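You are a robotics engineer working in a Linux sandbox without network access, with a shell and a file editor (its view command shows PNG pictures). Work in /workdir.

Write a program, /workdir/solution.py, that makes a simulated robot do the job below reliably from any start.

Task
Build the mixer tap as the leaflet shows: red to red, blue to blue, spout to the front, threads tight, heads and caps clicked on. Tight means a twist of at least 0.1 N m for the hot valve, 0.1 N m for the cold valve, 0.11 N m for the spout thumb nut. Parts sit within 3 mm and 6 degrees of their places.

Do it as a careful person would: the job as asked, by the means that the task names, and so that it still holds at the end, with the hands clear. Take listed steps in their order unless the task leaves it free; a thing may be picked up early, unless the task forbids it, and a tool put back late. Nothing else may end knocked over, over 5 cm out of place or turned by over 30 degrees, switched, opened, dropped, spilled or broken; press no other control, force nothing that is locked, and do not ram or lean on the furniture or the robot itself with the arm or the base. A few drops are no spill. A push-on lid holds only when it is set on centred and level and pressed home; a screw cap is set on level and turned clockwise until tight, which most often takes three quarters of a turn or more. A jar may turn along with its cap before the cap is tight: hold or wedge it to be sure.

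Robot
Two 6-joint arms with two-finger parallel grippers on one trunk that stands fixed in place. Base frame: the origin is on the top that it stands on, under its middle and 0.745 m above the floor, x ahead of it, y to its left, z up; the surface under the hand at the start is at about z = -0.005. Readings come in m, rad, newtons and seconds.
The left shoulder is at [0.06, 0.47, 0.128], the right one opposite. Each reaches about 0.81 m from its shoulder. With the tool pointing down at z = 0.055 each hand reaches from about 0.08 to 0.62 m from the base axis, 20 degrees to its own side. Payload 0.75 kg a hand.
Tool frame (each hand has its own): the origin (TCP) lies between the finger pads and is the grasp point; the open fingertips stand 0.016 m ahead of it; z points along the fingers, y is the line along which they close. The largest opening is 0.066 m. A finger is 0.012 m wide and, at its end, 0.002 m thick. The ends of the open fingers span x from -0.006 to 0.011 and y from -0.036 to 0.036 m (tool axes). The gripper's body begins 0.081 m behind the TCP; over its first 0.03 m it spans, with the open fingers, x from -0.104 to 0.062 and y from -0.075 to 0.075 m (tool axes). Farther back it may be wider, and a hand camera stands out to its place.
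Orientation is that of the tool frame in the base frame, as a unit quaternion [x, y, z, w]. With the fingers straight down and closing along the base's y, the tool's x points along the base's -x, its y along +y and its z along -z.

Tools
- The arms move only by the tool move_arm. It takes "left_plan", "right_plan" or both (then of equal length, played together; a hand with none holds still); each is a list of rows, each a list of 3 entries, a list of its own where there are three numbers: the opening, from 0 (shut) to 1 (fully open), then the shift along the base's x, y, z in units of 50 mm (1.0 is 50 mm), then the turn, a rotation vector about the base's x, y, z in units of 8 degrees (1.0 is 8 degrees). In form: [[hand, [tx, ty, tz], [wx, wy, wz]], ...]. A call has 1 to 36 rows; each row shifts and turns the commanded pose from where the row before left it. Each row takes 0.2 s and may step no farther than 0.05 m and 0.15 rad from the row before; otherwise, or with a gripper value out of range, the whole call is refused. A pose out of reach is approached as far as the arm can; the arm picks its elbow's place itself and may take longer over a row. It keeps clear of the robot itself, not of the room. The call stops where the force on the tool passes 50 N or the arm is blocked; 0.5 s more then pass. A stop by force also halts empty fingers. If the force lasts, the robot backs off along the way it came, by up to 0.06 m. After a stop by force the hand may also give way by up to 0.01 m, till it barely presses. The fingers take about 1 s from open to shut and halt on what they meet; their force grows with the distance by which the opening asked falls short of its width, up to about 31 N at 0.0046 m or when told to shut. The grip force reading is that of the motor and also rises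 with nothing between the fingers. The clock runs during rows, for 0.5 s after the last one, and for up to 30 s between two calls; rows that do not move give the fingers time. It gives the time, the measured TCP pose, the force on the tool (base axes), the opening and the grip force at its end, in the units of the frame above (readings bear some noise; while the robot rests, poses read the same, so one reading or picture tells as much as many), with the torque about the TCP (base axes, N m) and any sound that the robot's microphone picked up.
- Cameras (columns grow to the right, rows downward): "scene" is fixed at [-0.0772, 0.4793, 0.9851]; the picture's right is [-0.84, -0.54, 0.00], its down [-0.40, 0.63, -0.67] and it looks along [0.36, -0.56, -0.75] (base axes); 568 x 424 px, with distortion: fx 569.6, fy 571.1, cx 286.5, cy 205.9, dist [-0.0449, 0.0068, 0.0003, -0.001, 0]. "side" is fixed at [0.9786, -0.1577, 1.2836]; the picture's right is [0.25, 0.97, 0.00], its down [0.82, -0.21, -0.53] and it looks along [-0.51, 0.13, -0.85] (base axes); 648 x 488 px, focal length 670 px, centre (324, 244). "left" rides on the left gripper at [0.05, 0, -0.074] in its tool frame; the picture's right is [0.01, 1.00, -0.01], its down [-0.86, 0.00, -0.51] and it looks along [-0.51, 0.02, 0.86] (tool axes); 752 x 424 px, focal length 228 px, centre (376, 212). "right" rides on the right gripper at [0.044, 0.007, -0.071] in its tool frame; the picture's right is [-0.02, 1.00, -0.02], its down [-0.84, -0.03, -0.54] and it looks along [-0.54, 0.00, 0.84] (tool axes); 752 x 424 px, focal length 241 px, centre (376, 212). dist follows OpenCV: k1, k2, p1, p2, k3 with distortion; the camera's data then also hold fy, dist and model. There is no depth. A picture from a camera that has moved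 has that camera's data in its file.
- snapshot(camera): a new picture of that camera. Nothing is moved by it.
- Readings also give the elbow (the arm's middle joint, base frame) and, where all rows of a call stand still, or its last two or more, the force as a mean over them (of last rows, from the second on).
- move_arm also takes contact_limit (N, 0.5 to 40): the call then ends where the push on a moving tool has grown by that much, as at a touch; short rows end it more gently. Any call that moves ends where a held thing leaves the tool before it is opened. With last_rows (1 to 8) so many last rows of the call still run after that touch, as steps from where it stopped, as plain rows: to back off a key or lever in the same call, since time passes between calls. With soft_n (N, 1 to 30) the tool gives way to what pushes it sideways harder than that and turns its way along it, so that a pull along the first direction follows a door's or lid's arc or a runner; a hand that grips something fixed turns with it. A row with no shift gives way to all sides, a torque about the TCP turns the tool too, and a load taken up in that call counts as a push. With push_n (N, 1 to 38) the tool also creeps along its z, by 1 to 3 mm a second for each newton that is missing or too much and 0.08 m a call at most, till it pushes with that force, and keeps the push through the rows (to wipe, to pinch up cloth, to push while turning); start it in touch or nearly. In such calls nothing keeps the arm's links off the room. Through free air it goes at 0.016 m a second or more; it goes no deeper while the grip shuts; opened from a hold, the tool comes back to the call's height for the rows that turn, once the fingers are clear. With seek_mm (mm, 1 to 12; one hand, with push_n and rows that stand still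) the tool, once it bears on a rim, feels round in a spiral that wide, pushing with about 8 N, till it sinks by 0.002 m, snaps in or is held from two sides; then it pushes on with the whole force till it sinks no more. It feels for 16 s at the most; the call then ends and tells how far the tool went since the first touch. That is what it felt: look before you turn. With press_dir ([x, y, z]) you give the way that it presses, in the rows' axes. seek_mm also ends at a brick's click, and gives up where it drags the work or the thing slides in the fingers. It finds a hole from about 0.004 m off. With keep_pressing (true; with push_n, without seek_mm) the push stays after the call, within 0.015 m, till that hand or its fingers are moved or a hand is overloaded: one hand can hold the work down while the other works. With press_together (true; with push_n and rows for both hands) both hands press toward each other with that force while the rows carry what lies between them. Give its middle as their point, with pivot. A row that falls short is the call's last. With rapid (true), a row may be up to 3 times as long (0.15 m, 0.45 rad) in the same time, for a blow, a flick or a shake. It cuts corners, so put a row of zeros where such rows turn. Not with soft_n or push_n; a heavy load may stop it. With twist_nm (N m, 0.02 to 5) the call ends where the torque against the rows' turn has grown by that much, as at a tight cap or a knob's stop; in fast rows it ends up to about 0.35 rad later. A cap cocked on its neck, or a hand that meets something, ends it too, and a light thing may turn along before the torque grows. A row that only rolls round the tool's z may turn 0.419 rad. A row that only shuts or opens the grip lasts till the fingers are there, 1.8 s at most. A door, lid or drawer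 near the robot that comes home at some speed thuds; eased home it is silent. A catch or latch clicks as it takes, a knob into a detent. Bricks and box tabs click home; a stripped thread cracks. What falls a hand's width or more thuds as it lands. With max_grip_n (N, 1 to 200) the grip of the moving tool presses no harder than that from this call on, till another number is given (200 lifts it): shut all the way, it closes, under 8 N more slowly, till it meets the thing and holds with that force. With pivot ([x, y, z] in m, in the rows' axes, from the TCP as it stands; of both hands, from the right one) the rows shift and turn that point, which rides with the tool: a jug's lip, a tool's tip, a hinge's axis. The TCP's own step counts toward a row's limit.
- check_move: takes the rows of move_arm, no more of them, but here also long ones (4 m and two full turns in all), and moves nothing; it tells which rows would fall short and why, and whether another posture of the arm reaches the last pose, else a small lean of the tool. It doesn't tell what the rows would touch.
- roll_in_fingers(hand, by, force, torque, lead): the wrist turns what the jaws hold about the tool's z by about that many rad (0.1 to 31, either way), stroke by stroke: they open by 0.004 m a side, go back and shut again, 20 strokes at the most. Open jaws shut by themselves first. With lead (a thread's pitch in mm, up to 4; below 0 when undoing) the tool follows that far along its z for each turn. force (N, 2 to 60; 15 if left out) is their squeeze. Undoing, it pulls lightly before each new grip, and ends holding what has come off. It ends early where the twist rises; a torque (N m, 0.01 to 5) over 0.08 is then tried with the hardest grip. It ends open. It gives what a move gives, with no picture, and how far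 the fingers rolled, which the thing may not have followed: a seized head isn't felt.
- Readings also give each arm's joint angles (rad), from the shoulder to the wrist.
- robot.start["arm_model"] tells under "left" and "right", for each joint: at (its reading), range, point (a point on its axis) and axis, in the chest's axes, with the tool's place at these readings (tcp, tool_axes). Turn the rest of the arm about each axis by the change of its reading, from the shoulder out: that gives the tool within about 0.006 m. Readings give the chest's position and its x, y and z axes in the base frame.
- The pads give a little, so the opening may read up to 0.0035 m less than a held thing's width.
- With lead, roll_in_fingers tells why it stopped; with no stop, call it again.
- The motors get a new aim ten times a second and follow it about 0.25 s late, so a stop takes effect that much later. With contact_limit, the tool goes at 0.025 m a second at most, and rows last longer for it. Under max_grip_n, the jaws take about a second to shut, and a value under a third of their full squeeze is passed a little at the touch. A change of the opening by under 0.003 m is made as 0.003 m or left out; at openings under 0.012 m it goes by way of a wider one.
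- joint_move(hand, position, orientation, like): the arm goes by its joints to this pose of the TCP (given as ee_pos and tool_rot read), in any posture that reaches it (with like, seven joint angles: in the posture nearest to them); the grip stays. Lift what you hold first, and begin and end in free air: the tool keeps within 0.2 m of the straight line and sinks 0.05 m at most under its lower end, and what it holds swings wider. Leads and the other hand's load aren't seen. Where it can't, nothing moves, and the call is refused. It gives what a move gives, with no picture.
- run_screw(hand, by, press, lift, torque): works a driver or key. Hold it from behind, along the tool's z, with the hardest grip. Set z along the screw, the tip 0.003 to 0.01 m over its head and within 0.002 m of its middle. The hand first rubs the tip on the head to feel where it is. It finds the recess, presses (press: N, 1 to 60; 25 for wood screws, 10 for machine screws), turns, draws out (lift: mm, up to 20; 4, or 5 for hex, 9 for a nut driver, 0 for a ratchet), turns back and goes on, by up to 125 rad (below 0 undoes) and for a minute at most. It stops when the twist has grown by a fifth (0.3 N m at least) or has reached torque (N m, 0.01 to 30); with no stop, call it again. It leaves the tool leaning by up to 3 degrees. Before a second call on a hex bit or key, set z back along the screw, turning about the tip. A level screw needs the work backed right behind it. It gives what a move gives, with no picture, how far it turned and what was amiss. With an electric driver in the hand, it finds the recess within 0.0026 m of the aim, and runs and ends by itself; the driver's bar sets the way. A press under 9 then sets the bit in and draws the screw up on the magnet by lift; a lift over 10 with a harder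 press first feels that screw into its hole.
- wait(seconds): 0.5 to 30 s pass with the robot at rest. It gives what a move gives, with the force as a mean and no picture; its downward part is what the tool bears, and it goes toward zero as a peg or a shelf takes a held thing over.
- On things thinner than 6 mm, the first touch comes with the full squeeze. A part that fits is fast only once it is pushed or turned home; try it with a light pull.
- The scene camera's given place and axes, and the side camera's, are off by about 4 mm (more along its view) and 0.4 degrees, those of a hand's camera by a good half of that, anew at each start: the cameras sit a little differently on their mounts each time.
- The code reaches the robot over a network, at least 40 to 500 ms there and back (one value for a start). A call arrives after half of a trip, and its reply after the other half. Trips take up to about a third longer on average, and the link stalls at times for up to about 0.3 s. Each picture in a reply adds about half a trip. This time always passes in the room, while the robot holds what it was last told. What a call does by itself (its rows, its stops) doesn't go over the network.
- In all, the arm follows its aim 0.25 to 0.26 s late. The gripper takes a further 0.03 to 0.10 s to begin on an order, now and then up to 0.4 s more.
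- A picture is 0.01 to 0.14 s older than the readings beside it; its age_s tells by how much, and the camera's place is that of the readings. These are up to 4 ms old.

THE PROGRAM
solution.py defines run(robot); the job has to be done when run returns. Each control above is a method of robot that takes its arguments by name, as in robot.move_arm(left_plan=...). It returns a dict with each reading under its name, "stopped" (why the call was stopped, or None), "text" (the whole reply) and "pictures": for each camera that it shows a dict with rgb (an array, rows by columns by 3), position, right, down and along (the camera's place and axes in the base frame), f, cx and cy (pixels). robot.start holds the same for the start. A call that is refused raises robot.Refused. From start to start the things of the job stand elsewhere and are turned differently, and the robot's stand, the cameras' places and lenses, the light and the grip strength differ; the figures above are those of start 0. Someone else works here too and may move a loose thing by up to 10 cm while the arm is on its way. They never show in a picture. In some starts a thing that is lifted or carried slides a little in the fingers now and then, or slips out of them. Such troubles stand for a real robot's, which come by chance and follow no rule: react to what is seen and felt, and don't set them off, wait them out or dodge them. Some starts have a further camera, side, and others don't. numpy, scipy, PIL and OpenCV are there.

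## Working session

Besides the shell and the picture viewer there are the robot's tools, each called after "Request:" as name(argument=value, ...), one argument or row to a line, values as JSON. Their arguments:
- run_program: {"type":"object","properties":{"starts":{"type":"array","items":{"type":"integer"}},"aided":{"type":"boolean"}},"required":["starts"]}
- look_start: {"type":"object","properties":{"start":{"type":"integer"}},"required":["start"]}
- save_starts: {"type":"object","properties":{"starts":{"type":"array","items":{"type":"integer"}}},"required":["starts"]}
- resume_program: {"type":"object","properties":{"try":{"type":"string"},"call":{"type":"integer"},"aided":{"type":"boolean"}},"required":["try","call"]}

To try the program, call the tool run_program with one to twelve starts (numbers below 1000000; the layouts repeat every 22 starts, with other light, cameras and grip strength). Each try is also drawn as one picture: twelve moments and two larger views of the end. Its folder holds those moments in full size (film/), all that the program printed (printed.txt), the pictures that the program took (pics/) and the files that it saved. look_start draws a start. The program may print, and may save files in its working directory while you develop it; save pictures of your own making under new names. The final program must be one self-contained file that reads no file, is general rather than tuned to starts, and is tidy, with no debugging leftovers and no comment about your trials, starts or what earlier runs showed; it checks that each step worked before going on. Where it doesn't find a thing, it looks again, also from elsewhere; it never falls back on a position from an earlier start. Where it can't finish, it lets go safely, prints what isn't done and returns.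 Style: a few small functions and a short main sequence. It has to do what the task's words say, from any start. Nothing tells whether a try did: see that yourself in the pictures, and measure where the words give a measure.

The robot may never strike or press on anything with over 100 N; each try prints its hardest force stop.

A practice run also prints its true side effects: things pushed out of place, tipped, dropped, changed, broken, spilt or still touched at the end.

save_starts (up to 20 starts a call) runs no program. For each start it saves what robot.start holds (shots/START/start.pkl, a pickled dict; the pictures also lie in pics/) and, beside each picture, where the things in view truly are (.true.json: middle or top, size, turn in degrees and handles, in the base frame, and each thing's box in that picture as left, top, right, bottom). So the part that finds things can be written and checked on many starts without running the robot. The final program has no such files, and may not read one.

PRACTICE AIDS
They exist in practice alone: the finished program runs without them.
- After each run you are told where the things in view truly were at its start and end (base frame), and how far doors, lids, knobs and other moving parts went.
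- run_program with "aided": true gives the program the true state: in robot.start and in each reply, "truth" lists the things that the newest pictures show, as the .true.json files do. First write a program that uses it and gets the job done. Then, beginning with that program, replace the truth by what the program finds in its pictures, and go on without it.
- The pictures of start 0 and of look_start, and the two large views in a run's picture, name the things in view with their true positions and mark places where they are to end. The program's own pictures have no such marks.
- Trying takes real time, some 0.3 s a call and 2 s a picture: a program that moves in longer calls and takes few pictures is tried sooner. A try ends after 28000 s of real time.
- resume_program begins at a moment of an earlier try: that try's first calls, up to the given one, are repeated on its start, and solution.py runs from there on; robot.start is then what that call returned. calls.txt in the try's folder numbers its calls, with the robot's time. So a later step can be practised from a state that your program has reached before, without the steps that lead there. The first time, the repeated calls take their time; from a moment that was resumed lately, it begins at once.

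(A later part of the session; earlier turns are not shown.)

```bash
cd /workdir && cat src/80_main.py src/60_parts.py; ls src; cat dev/r.sh; cat dev/x9.py; ls runs | tail -20
```

```text
# ---------------------------------------------------------------- the job

def works(name, step, *arguments, tries=1):
    """Runs a step and tells whether it worked."""
    for _ in range(tries):
        try:
            step(*arguments)
            return True
        except Trouble as trouble:
            print(f"{name}: {trouble}")
    return False


def mount(bench, part):
    """Brings a part to its seat from wherever it is, and fastens it."""
    for _ in range(5):
        if part.lies_at(pose(Z * part.proud) @ part.seat, np.clip(part.rise - 4, 6, 12.5)):
            if part.fasten:
                part.fasten(bench, part)
            part.pose = part.seat
            return
        move(bench, part)
    raise Trouble("it does not stay on its seat")


def recover(bench, part):
    """Frees the hands after a failed step, and looks what has become of the part; if still held, it is put down."""
    for arm in bench.arms_out():
        arm.failures.append(arm.q)
        arm.relax()
        if arm.load and arm.holds(part):
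            place(arm, part, min(stops(bench, part), key=lambda T: stance(arm, part, T, part.in_hand, 10)[0] + 10 * lean(T)), 0)
        else:
            arm.load = None
            withdraw(arm)
            if part.pose is not None:
                arm.grip(WIDE)
                sight(arm, part, (3, 3, 3), 5)


def install(bench, part):
    for arm in bench.arms:
        arm.failures = []
    for attempt in range(9):
        if works(part.name, mount, bench, part):
            return True
        if not works(part.name, recover, bench, part, tries=4):
            break
        if attempt % 3 == 2:
            part.pose = None
    return False


def run(robot):
    bench = Bench(robot, kit())
    left = [*bench.parts, bench.parts[-2]]  # the nut may drag the spout along
    if works("first look", take_stock, bench, tries=3):
        while left and install(bench, left[0]):
            left.pop(0)
    works("clearing the hands", bench.make_way, tries=3)
    print("Not done: " + ", ".join(part.name for part in bench.parts if part in left) if left else "The tap is built.")
# ---------------------------------------------------------------- finding the parts

def all_ways(count, *turns):
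    return tuple(spin(Z, 2 * np.pi * way / count) @ turn for way in range(count) for turn in turns)


UPRIGHT = (pose(),)
LEANING = all_ways(18, pose((-7.5, 0, 2), -Y * 33 * DEG))
ASKEW = all_ways(8, pose((-5, 0, -3), -Y * 13 * DEG))
COCKED = all_ways(12, pose((-7, 0, 5), Y * 30 * DEG), pose((-8, 0, 10), Y * 47 * DEG))
LYING = all_ways(24, *(spin(Y, tilt * DEG) for tilt in (62, 88, 103)))
SPRAWLED = all_ways(48, *(spin(Y, dip * DEG) @ spin(X, roll * DEG) for dip, roll in ((-5, 90), (-13, 0), (-5, -90))))
TILTED = LEANING[::2] + LYING[::6] + LYING[1:36:3]
TIPPED = all_ways(4, *(spin(Y, tilt * DEG) for tilt in (20, 32, 44))) + LYING + (DOWN,)  # first: off the board's edge


@dataclass(eq=False)
class Part:
    name: str
    shape: Shape
    seat: np.ndarray            # its pose in the finished tap
    proud: float                # how far above that it is let go
    rise: float                 # how far above that it meets what guides it
    hold: float                 # the height on its axis at which it is gripped
    depth: float                # how far the fingertips reach beyond that
    width: float
    fasten: callable = None
    colour: tuple = None
    aside: float = 0            # how far off its axis it is gripped
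    peg: np.ndarray = None      # its pose on the board's peg for it
    rests: tuple = UPRIGHT      # how it mostly lies
    falls: tuple = TIPPED       # how else it may
    stops: tuple = UPRIGHT + LYING[1::9]  # how it can be put down
    pose: np.ndarray = None
    in_hand: np.ndarray = None
    wobble: float = 0           # by how many degrees in_hand may be off
    searches: int = 0
    misses: list = field(default_factory=list)  # where it was looked for in vain

    def __post_init__(self):
        self.handle = np.array([self.aside, 0, self.hold])
        self.stands = self.rests is UPRIGHT and not self.aside

    @property
    def gape(self):
        return self.width + (9 if self.aside else 12)

    @property
    def toppled(self):
        """Whether it is best stood up before it goes to its seat."""
        return lean(self.pose) > 45 * DEG if self.shape.tubes or self.aside else self.stands and lean(self.pose) > 10 * DEG

    def lose(self, why):
        self.pose, self.misses = None, [*self.misses, apply(self.pose, skin(self.shape).mean(0))]
        raise Trouble(why)

    def lies_at(self, T, height):
        """Whether it lies on the axis of the pose T, within that height of it."""
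        if self.pose is None or T is None:
            return False
        miss, play = inv(T) @ self.pose, 9 if self.aside else 5
        return bool(norm(miss[:2, 3]) < play and abs(miss[2, 3]) < height and lean(miss) < 2.4 * play * DEG)


def kit():
    """The parts in the leaflet's order."""
    def stack(name, colour, y):
        return [Part(name + " seal", SEAL, pose((0, y, 94.3)), 4.5, 0, 2, 4.5, 4.7, centre, aside=16.6,
                     peg=pose((-100, y / 0.9, 8)), falls=TILTED),
                Part(name + " valve", valve_shape(colour), pose((0, y, 83.4)), 5, 9, 25.5, 6, 28.5, tighten, colour,
                     rests=LYING, falls=UPRIGHT, stops=LYING[1::9]),
                Part(name + " shroud", SHROUD, pose((0, y, 99.4)), 0, 26, 12, 7, 42),
                Part(name + " head", head_shape(colour), pose((0, y, 121.7)), 5.3, 17, 15, 8, 46, press, colour),
                Part(name + " cap", cap_shape(colour), pose((0, y, 148.7)), 1.3, 4, 11, 4, 20.5, press, colour)]

    return [*(part for pair in zip(stack("hot", RED, 90), stack("cold", BLUE, -90)) for part in pair),
            Part("bearing", BEARING, pose(Z * 89.6), 3, 42, 2.5, 4, 38, peg=pose((-50, -262, 8)), falls=TILTED),
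            Part("spout", SPOUT, pose(Z * 94.6), 0, 40, 33, 4.5, 36, swivel,
                 peg=pose((100, 64, 0.6), Z * 90 * DEG) @ spin(Y, -2 * DEG), rests=SPRAWLED, falls=(), stops=SPRAWLED[1::12]),
            Part("thumb nut", NUT, pose(Z * 134.6), 7.5, 5, 8.5, 5.5, 32.5, tighten)]


def spots(bench, views, colour):
    """Places with that colour, or with edges all ways round, that no known thing accounts for; the clearest first."""
    ground = np.moveaxis(np.mgrid[-390.0:330:3, -660:660:3, :1], 0, -1).reshape(-1, 3)
    ground[:, 2] = floor(ground) + 12
    known, tensor, weights = bench.obstacles(), 0, 1e-6
    for view in views:
        shown = view.sample(cv2.erode(view.clear, np.ones((5, 5))), ground) > 0
        shown[shown] = ~hidden(ground[shown], view.T[:3, 3], known)
        weight = (shown * (200 / norm(ground - view.T[:3, 3], axis=1)) ** 4).reshape(240, -1)
        top = view.sample(cv2.GaussianBlur(view.log, (0, 0), 1), ground).reshape(240, -1, 3)
        dx, dy = np.gradient(top, axis=(0, 1))
        products = np.dstack([(a * b).sum(2) for a, b in ((dx, dx), (dx, dy), (dy, dy))])
        tensor += products / (products[..., ::2].sum(2, keepdims=True) + 0.015) * weight[..., None]
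        tensor += (tinted(top, colour or ANY) * weight)[..., None] * (2, 0, 2)
        weights += weight
    xx, xy, yy = cv2.split(cv2.GaussianBlur(tensor / (weights + 0.03)[..., None], (0, 0), 5))
    roundness = (xx + yy - np.hypot(xx - yy, 2 * xy)) / 2
    peaks = (roundness == cv2.dilate(roundness, np.ones((9, 9)))) & (roundness > 0.04)
    peaks = np.flatnonzero(peaks.ravel() & (distance(ground, known) > 1))
    return ground[peaks[np.argsort(-roundness.flat[peaks])[:16]]]


def nearest_views(views, place, known):
    """The views that show the ground round this place, the best first."""
    def worth(view):
        points = place + RING[::6] * 18
        shown = view.sample(view.clear, points) & ~hidden(points, view.T[:3, 3], known)
        return (shown.mean() - 0.5) / norm(view.T[:3, 3] - place) ** 2

    return sorted((view for view in views if worth(view) > 0), key=worth, reverse=True)


def refine(shape, T, spread, views, known):
    """The pose near T that fits all the views."""
    for view in views[::-1]:
        found, information, quality = view.track([(shape, T)], known, T, spread)
        if quality > 0.3:
            T, spread = found, inv(inv(spread) + information) + doubt(T, (0.5, 0.5, 0.5), [wobble(T) / 2] * 3)
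    return T


def plausibility(part, T, view, known):
    """A part shows no colour but its own, mostly stays upright, and is tilted only where it is borne on both sides."""
    points = apply(T, skin(part.shape))
    stain = max(tinted(view.sample(view.log, points), colour).mean() for colour in {RED, BLUE} - {part.colour})
    if part.shape.tubes or not replace(part, pose=T).toppled:
        return 1 - 0.6 * stain
    gaps = distance(points, known)
    sides = (points[gaps < max(gaps.min(), 0) + 2] - points.mean(0))[:, :2] @ T[:2, 2]
    return (1 - 0.6 * stain) * (0.9 if sides.min() < 0 < sides.max() and part.falls is TIPPED else 0.75)


def recognise(part, place, families, views, known):
    """The best fit from each family of like poses round a place: how well the views bear it out, and the pose."""
    def likeness(poses, blur, others):
        T = poses[len(poses) // 2]
        scores = [view.scores(view.edges([(shape, T)], others, T), poses, blur) for view in views[:2] for shape in pieces]
        scores += [view.overlaps(part.shape, part.colour, mask, poses) for view, mask in zip(views, masks)]
        return np.mean(scores, 0) * plausibility(part, T, views[0], known)

    def underside(view, T):
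        marks = view.edges([(Shape(rims=part.shape.marks), T)], [(part.shape, T), *known], T, 1) if part.shape.marks else []
        return 0.55 * (view.scores(marks, T[None], 1)[0] - 0.25) if len(marks) > 12 and lean(T) > 60 * DEG else 0

    views = nearest_views(views, place, known)[:3]
    pieces = [TUBE, HUB, HUB] if part.shape.tubes else [part.shape]
    masks = [view.paint(part.colour, place, known) for view in views[:2] if part.colour]
    if not views or masks and np.sum(masks) < 20:
        return []
    guesses = [max(zip(likeness(poses, 2, []), poses), key=by_score) for poses in families]
    guesses.sort(key=lambda guess: guess[0] + (abs(guess[1][2, 2]) > 0.999))  # upright and upside down are always tried
    play = np.full(3, 1 if part.stands else 4)
    found = [refine(part.shape, T, doubt(T, (2, 2, 2), play * wobble(T)), views, known) for _, T in guesses[-8:]]
    trust = 0.75 ** sum(norm((miss - place)[:2]) < 25 for miss in part.misses)
    return [(trust * (likeness(T[None], 1, known)[0] + np.mean([underside(view, T) for view in views])), T) for T in found]


def on_its_foot(T):
    return lean(T) < 8 * DEG and abs(T[2, 3] - floor(T[:3, 3])) < 3.5


def has_room(shape, T, known):
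    points = apply(T, skin(shape))
    if lean(T) < 8 * DEG and not on_its_foot(T):
        return False
    return distance(points, known).min() > -4 and (shape is SEAL or distance((points + points.mean(0)) / 2, known).min() > 0)


def identify(bench, part, places, views, turns):
    """How well the part fits at best, resting at any of the places with any of the turns; and that pose."""
    known, fits = bench.obstacles(), [(0, None)]
    steps = np.mgrid[-24:25:2.5, -24:25:2.5, 2:3, :1, :1, :1].reshape(6, -1).T
    centred = pose(-Z * skin(part.shape).mean(0))
    for place in places[distance(places, known) > 1]:
        grid = poses_of(steps[distance(place + steps[:, :3], known) > 0]) @ pose(place)
        families = (resting(part.shape, grid @ turn @ centred) for turn in turns)
        fits += [fit for fit in recognise(part, place, families, views, known) if has_room(part.shape, fit[1], known)]
    return max(fits, key=by_score)


def sort_out(bench, views):
    """Finds the parts that lie about. The plainest come first, so that they no longer mislead."""
    loose = [part for part in bench.parts if part.peg is None and part.pose is not part.seat]
    for part in loose:
        part.pose = None
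    for enough, part in product((0.42, 0.33), sorted(loose, key=lambda part: (not part.colour, len(part.rests), -part.width))):
        if part.pose is None:
            score, T = identify(bench, part, spots(bench, views, part.colour), views, part.rests)
            part.pose = T if score > enough else None
    shrouds = [part for part in loose if part.shape is SHROUD and part.pose is not None]
    for part, T in zip(shrouds, sorted((part.pose for part in shrouds), key=lambda T: -T[1, 3])):
        part.pose = T


def take_stock(bench):
    pictures = bench.robot.start["pictures"]
    bench.state[:5] = max(find_board(pictures[name]) for name in ("scene", "side") if name in pictures)[1]
    for part in bench.parts:
        part.pose = part.peg
    sort_out(bench, bench.survey(LOOKOUTS))


def likeliest(bench, part, places, views):
    """The pose that fits best: on the part's peg, on its seat, or at one of the places, of which the first count most."""
    fits, grid = [(0.15, None)], poses_of(np.mgrid[-4:5:2, -4:5:2, -2:3:2, :1, :1, :1].reshape(6, -1).T)
    for T, turns in ((part.peg, UPRIGHT + LEANING * bool(part.aside)),
                     (pose(Z * part.proud) @ part.seat, UPRIGHT + ASKEW + COCKED * bool(part.colour))):
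        if T is not None:
            fits += recognise(part, apply(T, Z * (part.hold + 9)), [grid @ T @ turn for turn in turns], views, bench.obstacles())
    for place, trust in zip(places, 0.95 ** np.arange(len(places))):
        if max(fits, key=by_score)[0] < 0.75 * trust ** 2:
            score, T = identify(bench, part, place[None], views, part.rests + part.falls)
            fits.append((trust * score, T))
    _, T = max(fits, key=by_score)
    if T is None:
        raise Trouble("it is nowhere to be seen")
    return T


def look_closer(bench, place):
    """Pictures of a place from three sides, each from as near as a hand gets with ease."""
    def option(arm, height, turn):
        cost, q = awkwardness(arm, pose(place + Z * height, Z * turn * DEG) @ DOWN, 0, WIDE, bench.obstacles())
        return cost + 0.02 * height - (arm in bench.arms_out()), arm, q

    views = []
    for turns in np.arange(0, 360, 40).reshape(3, 3):
        cost, arm, q = min((option(*way) for way in product(bench.arms, (80, 140, 200), turns)), key=by_score)
        if cost < 15:
            bench.make_way(arm)
            arm.travel(q)
            views.append(arm.look())
    return [view for view in views if view.located]


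def search(bench, part):
    """Looks all over the bench for a part that is not where it was thought to be; every third time, farther out."""
    part.searches += 1
    views = bench.survey(RANDOM.normal(LOOKOUTS, 12) * (1, 1 if part.searches % 3 else 1.6, 1))
    if len(part.misses) > 1:
        sort_out(bench, views)
    part.pose = None
    place = apply(likeliest(bench, part, spots(bench, views, part.colour), views), Z * skin(part.shape).mean(0))
    place[2] = max(place[2], floor(place) + 12)
    part.pose = likeliest(bench, part, [place], views + look_closer(bench, place))
10_geometry.py
20_shapes.py
30_view.py
40_arm.py
50_bench.py
60_parts.py
70_work.py
80_main.py
#!/bin/bash
# r.sh RUN FROM TO [pattern] [width]
awk -v a=$2 -v b=$3 '$1>=a && $1<=b' /workdir/runs/$1/log.txt | grep -E "${4:-.}" | sed -E 's/^ *([0-9]+) +[0-9]+s/\1/; s/  */ /g; s/\{\}//; s/(look [0-9]+ [a-z]+ q [0-9.]+) \[[^]]*\]/\1/' | cut -c1-${5:-260}

# practice only: bearing and spout alone, with the finished valves as make-believe obstacles
def run(robot):
    bench = Bench(robot, kit()); take_stock(bench); old = bench.obstacles
    bench.obstacles = lambda but=None: old(but) + [(p.shape, p.seat) for p in bench.parts[4:10]]
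    part = bench.parts[11]
    if install(bench, bench.parts[10]) and install(bench, part):
        def back():
            part.handle, part.width = Z * part.hold, 36
            (c, arm, in_hand, q), goal = min(((plan(bench, part, g, 0), g) for g in stops(bench, part)), key=lambda o: o[0][0])
            approach(arm, part, in_hand, q, part.gape); pick(arm, part, in_hand); place(arm, part, goal, 0)
        if not works('test', back): works('test', recover, bench, part, tries=2)
        install(bench, part)
    bench.make_way()
053_start2202
053_start2203
053_start2206
053_start2207
054_start2209
054_start2210
054_start2212
054_start2213
054_start2215
054_start2216
056_start2202
056_start2216
056_start77
056_start79
057_start2202
057_start2216
057_start40
057_start63
057_start74
057_start79
```

```bash
cd /workdir; ls runs/057_start40; cat runs/057_start40/printed.txt | head -30; dev/r.sh 057_start40 150 200 | head -80
```

```text
calls.txt
ck.pkl
film
film.png
k.txt
log.txt
moves.pkl
pics
printed.txt
solution.py
start.pkl
v001.pkl
v002.pkl
v003.pkl
v004.pkl
v005.pkl
v006.pkl
v007.pkl
v008.pkl
v009.pkl
v010.pkl
v011.pkl
v012.pkl
v013.pkl
v014.pkl
v015.pkl
v016.pkl
v017.pkl
v018.pkl
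v019.pkl
v020.pkl
v021.pkl
v022.pkl
v023.pkl
v024.pkl
v025.pkl
v026.pkl
v027.pkl
v028.pkl
v029.pkl
v030.pkl
v031.pkl
v032.pkl
v033.pkl
v034.pkl
v035.pkl
v036.pkl
v037.pkl
v038.pkl
v039.pkl
v040.pkl
v041.pkl
v042.pkl
v043.pkl
v044.pkl
v045.pkl
v046.pkl
v047.pkl
v048.pkl
v049.pkl
v050.pkl
v051.pkl
v052.pkl
v053.pkl
v054.pkl
v055.pkl
v056.pkl
v057.pkl
v058.pkl
v059.pkl
v060.pkl
v061.pkl
v062.pkl
v063.pkl
v064.pkl
v065.pkl
v066.pkl
v067.pkl
v068.pkl
v069.pkl
v070.pkl
v071.pkl
v072.pkl
v073.pkl
v074.pkl
v075.pkl
v076.pkl
v077.pkl
v078.pkl
v079.pkl
v080.pkl
v081.pkl
v082.pkl
v083.pkl
v084.pkl
v085.pkl
v086.pkl
v087.pkl
v088.pkl
v089.pkl
v090.pkl
v091.pkl
v092.pkl
v093.pkl
v094.pkl
v095.pkl
v096.pkl
spout: it left the fingers
spout: its tube is not to be seen
spout: it is not where it should be
spout: it has turned in the fingers
spout: it is not where it should be
151 look 27 right q 0.69 tool [ -2.5 2.2 158. ]
151 inspect [-0.1 0.1 -27.4 lean 0.2 to -77] -> [-4.1 -0.2 -24.3 lean 5.6 to 4] q 0.41 0.61 open 36.9 at [-0.5 -1.5 133.7 lean 6.0 to 117]
156 look 28 right q 0.84 tool [ 141.4 -319.3 147. ]
156 inspect [-4.1 -0.2 -24.3 lean 5.6 to 4] -> [-4.1 -0.2 -24.3 lean 5.6 to 4] q 0.28 0.59 open 36.7 at [149.3 -313.1 124.5 lean 25.8 to -150]
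158 look 29 right q 0.73 tool [ 70.9 -360.1 56.2]
158 inspect [-4.1 -0.2 -24.3 lean 5.6 to 4] -> [-4.1 -0.2 -24.3 lean 5.6 to 4] q 0.28 0.73 open 36.7 at [64.8 -361.9 32.4 lean 12.3 to 29]
163 creep 2.0 2.0 8.5 | 1.8 1.7 6.6 | 1.8 1.1 4.7 | 0.8 0.5 1.8 | 0.5 0.4 -0.1
164 look 30 right q 0.62 tool [ 69.7 -361.5 26.7]
164 inspect [-4.1 -0.2 -24.3 lean 5.6 to 4] -> [-8.5 -0.1 -24.8 lean 14.8 to 1] q 0.15 0.24 open 36.5 at [60.1 -361.1 2.4 lean 18.3 to 4]
175 creep -3.5 2.6 4.5 | -4.1 1.0 2.5 | -2.3 -0.7 2.4 | -1.1 -0.8 2.4 | -0.8 -0.6 2.1 | 0.3 -0.5 0.7 | 1.2 -0.4 0.3 | 1.2 -0.4 0.4 | 1.1 -0.3 0.4 | 1.0 0.1 0.4 | 1.0 0.1 0.3 | -0.4 0.1 0.3
176 sink -0.9 0.2 1.5 | -1.1 -0.0 0.3
178 grip 52.5  -> 52.6 0.1 tool [ 72.7 -364.4 21.4] scale 1.042
180 look 31 right q 0.79 tool [ 73.6 -362.9 61. ]
180 sight [62.6 -363.8 -2.9 lean 19.1 to 4] -> [66.0 -365.4 -7.0 lean 13.1 to 21] q 0.74 spout
180 PLAN spout [66.0 -365.4 -7.0 lean 13.1 to 21] cost 1.7 right hand [8.8 0.0 -26.5 lean 20.0 to 180] q [-0. 0.3 1.9 0.1 1.4 0.6] to [0.0 0.0 94.6 lean 0.0 to 0] 0.9s
183 look 32 right q 0.80 tool [ 88.2 -370.7 70.2]
183 sight [66.0 -365.4 -7.0 lean 13.1 to 21] -> [66.5 -365.4 -7.0 lean 13.1 to 20] q 0.58 spout
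185 look 33 right q 0.81 tool [ 75.3 -361.1 41.4]
185 sight [66.5 -365.4 -7.0 lean 13.1 to 20] -> [66.4 -365.5 -6.7 lean 12.4 to 19] q 0.68 spout
189 creep 1.0 1.6 8.4 | 0.3 0.8 4.9 | -0.2 0.5 1.7 | 0.1 0.3 0.4
191 grip 0.0 {'max_grip_n': 200} -> 36.5 32.4 tool [ 72.9 -363.8 20.8] scale 1.042
192 ! move_arm ['stopped in row 7 (right hand): the held thing left the tool; the commanded pose is now the measured one']
193 inspect [9.0 -0.0 -26.8 lean 20.1 to 180] -> [9.0 -0.0 -26.8 lean 20.1 to 180] q 0.66 0.64 open 0.0 at [66.1 -365.3 37.1 lean 12.7 to 18]
193 TRUE spout [ 134.1 -330.6 8.1] foot -24.5 tilt 13 yaw 206
193 SAY spout: it left the fingers
196 grip 16.0  -> 16.0 0.1 tool [ 73.1 -364.7 64.9] scale 1.042
```

```bash
cd /workdir && cp solution_054.py solution.py && dev/r.sh 057_start40 100 460 'PLAN|SAY|TRUE|inspect|FOUND|!|grip 0' 230 | head -90
```

```text
104 inspect [-2.5 -0.1 -28.7 lean 0.2 to 35] -> [-2.5 0.1 -28.4 lean 0.4 to 19] q 0.54 0.42 open 36.5 at [100.0 63.3 36.1 lean 1.2 to -46]
109 inspect [-2.5 0.1 -28.4 lean 0.4 to 19] -> [-2.6 0.1 -28.0 lean 0.2 to -20] q 0.48 0.50 open 36.5 at [-98.0 3.9 298.7 lean 0.9 to -147]
111 inspect [-2.6 0.1 -28.0 lean 0.2 to -20] -> [-2.4 0.1 -28.1 lean 0.1 to -138] q 0.50 0.51 open 36.5 at [0.6 0.5 172.5 lean 0.4 to -169]
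116 inspect [-2.4 0.1 -28.1 lean 0.1 to -138] -> [-2.5 0.1 -28.0 lean 0.2 to -155] q 0.30 0.50 open 36.5 at [-1.0 -0.1 141.2 lean 0.4 to 61]
133 TRUE spout [-69.9 1.9 125. ] foot 92.4 tilt 2 yaw -2
136 TRUE spout [-69.9 1.9 125. ] foot 92.4 tilt 2 yaw -2
149 grip 0.0 {'max_grip_n': 200} -> 37.1 33.3 tool [ -0.5 0.7 120.3] scale 1.042
151 inspect [-0.1 0.1 -27.4 lean 0.2 to -77] -> [-4.1 -0.2 -24.3 lean 5.6 to 4] q 0.41 0.61 open 36.9 at [-0.5 -1.5 133.7 lean 6.0 to 117]
156 inspect [-4.1 -0.2 -24.3 lean 5.6 to 4] -> [-4.1 -0.2 -24.3 lean 5.6 to 4] q 0.28 0.59 open 36.7 at [149.3 -313.1 124.5 lean 25.8 to -150]
158 inspect [-4.1 -0.2 -24.3 lean 5.6 to 4] -> [-4.1 -0.2 -24.3 lean 5.6 to 4] q 0.28 0.73 open 36.7 at [64.8 -361.9 32.4 lean 12.3 to 29]
164 inspect [-4.1 -0.2 -24.3 lean 5.6 to 4] -> [-8.5 -0.1 -24.8 lean 14.8 to 1] q 0.15 0.24 open 36.5 at [60.1 -361.1 2.4 lean 18.3 to 4]
180 PLAN spout [66.0 -365.4 -7.0 lean 13.1 to 21] cost 1.7 right hand [8.8 0.0 -26.5 lean 20.0 to 180] q [-0. 0.3 1.9 0.1 1.4 0.6] to [0.0 0.0 94.6 lean 0.0 to 0] 0.9s
191 grip 0.0 {'max_grip_n': 200} -> 36.5 32.4 tool [ 72.9 -363.8 20.8] scale 1.042
192 ! move_arm ['stopped in row 7 (right hand): the held thing left the tool; the commanded pose is now the measured one']
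193 inspect [9.0 -0.0 -26.8 lean 20.1 to 180] -> [9.0 -0.0 -26.8 lean 20.1 to 180] q 0.66 0.64 open 0.0 at [66.1 -365.3 37.1 lean 12.7 to 18]
193 TRUE spout [ 134.1 -330.6 8.1] foot -24.5 tilt 13 yaw 206
193 SAY spout: it left the fingers
247 FOUND spout [1.8 -0.8 93.1 lean 8.0 to -87]
247 TRUE spout [ 131.3 -329.6 8.1] foot -24.5 tilt 13 yaw 205
250 SAY spout: its tube is not to be seen
257 SAY spout: it is not where it should be
312 FOUND spout [64.5 -363.9 -7.0 lean 12.8 to 28]
312 TRUE spout [ 131.3 -329.6 8.1] foot -24.5 tilt 13 yaw 205
312 PLAN spout [64.5 -363.9 -7.0 lean 12.8 to 28] cost 2.1 right hand [8.8 0.0 -26.5 lean 20.0 to 180] q [-0.1 0.1 2.2 0.2 1.1 1.4] to [0.0 0.0 94.6 lean 0.0 to 0] 0.9s
323 grip 0.0 {'max_grip_n': 200} -> 36.7 32.3 tool [ 69.8 -363.5 19. ] scale 1.041
325 inspect [8.2 -0.2 -26.8 lean 19.9 to 179] -> [6.8 1.8 -25.2 lean 19.1 to -171] q 0.66 0.67 open 36.7 at [61.4 -365.4 33.7 lean 13.0 to 19]
330 inspect [6.8 1.8 -25.2 lean 19.1 to -171] -> [9.3 -0.6 -25.0 lean 22.8 to 178] q 0.57 0.58 open 36.5 at [-88.1 36.6 299.2 lean 25.8 to -116]
332 inspect [9.3 -0.6 -25.0 lean 22.8 to 178] -> [10.8 -4.4 -25.3 lean 25.5 to 163] q 0.50 0.53 open 36.5 at [13.0 20.0 162.5 lean 9.8 to -161]
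337 inspect [10.8 -4.4 -25.3 lean 25.5 to 163] -> [10.5 -5.8 -25.3 lean 25.7 to 157] q 0.21 0.53 open 36.5 at [0.4 -0.0 140.6 lean 2.1 to 168]
384 inspect [10.5 -5.8 -25.3 lean 25.7 to 157] -> [12.0 -7.1 -22.4 lean 31.1 to 157] q 0.51 0.53 open 36.5 at [6.0 8.3 158.2 lean 7.5 to -136]
403 inspect [12.0 -7.1 -22.4 lean 31.1 to 157] -> [12.0 -7.1 -22.4 lean 31.1 to 157] q 0.31 0.30 open 36.5 at [14.9 -1.0 145.1 lean 8.5 to -121]
452 inspect [12.0 -7.1 -22.4 lean 31.1 to 157] -> [12.0 -7.1 -22.4 lean 31.1 to 157] q 0.36 0.47 open 36.5 at [21.0 34.7 135.8 lean 9.8 to -125]
452 TRUE spout [-49.8 46. 149. ] foot 116.4 tilt 52 yaw 4
452 SAY spout: it has turned in the fingers
454 inspect [12.0 -7.1 -22.4 lean 31.1 to 157] -> [12.0 -7.1 -22.4 lean 31.1 to 157] q 0.33 0.49 open 36.5 at [22.6 32.9 135.2 lean 9.4 to -129]
458 inspect [12.0 -7.1 -22.4 lean 31.1 to 157] -> [12.0 -7.1 -22.4 lean 31.1 to 157] q 0.28 0.48 open 36.5 at [-26.5 -359.7 126.4 lean 26.6 to -0]
460 inspect [12.0 -7.1 -22.4 lean 31.1 to 157] -> [12.0 -7.1 -22.4 lean 31.1 to 157] q 0.34 0.43 open 36.7 at [76.4 -360.2 32.5 lean 12.7 to -179]
```

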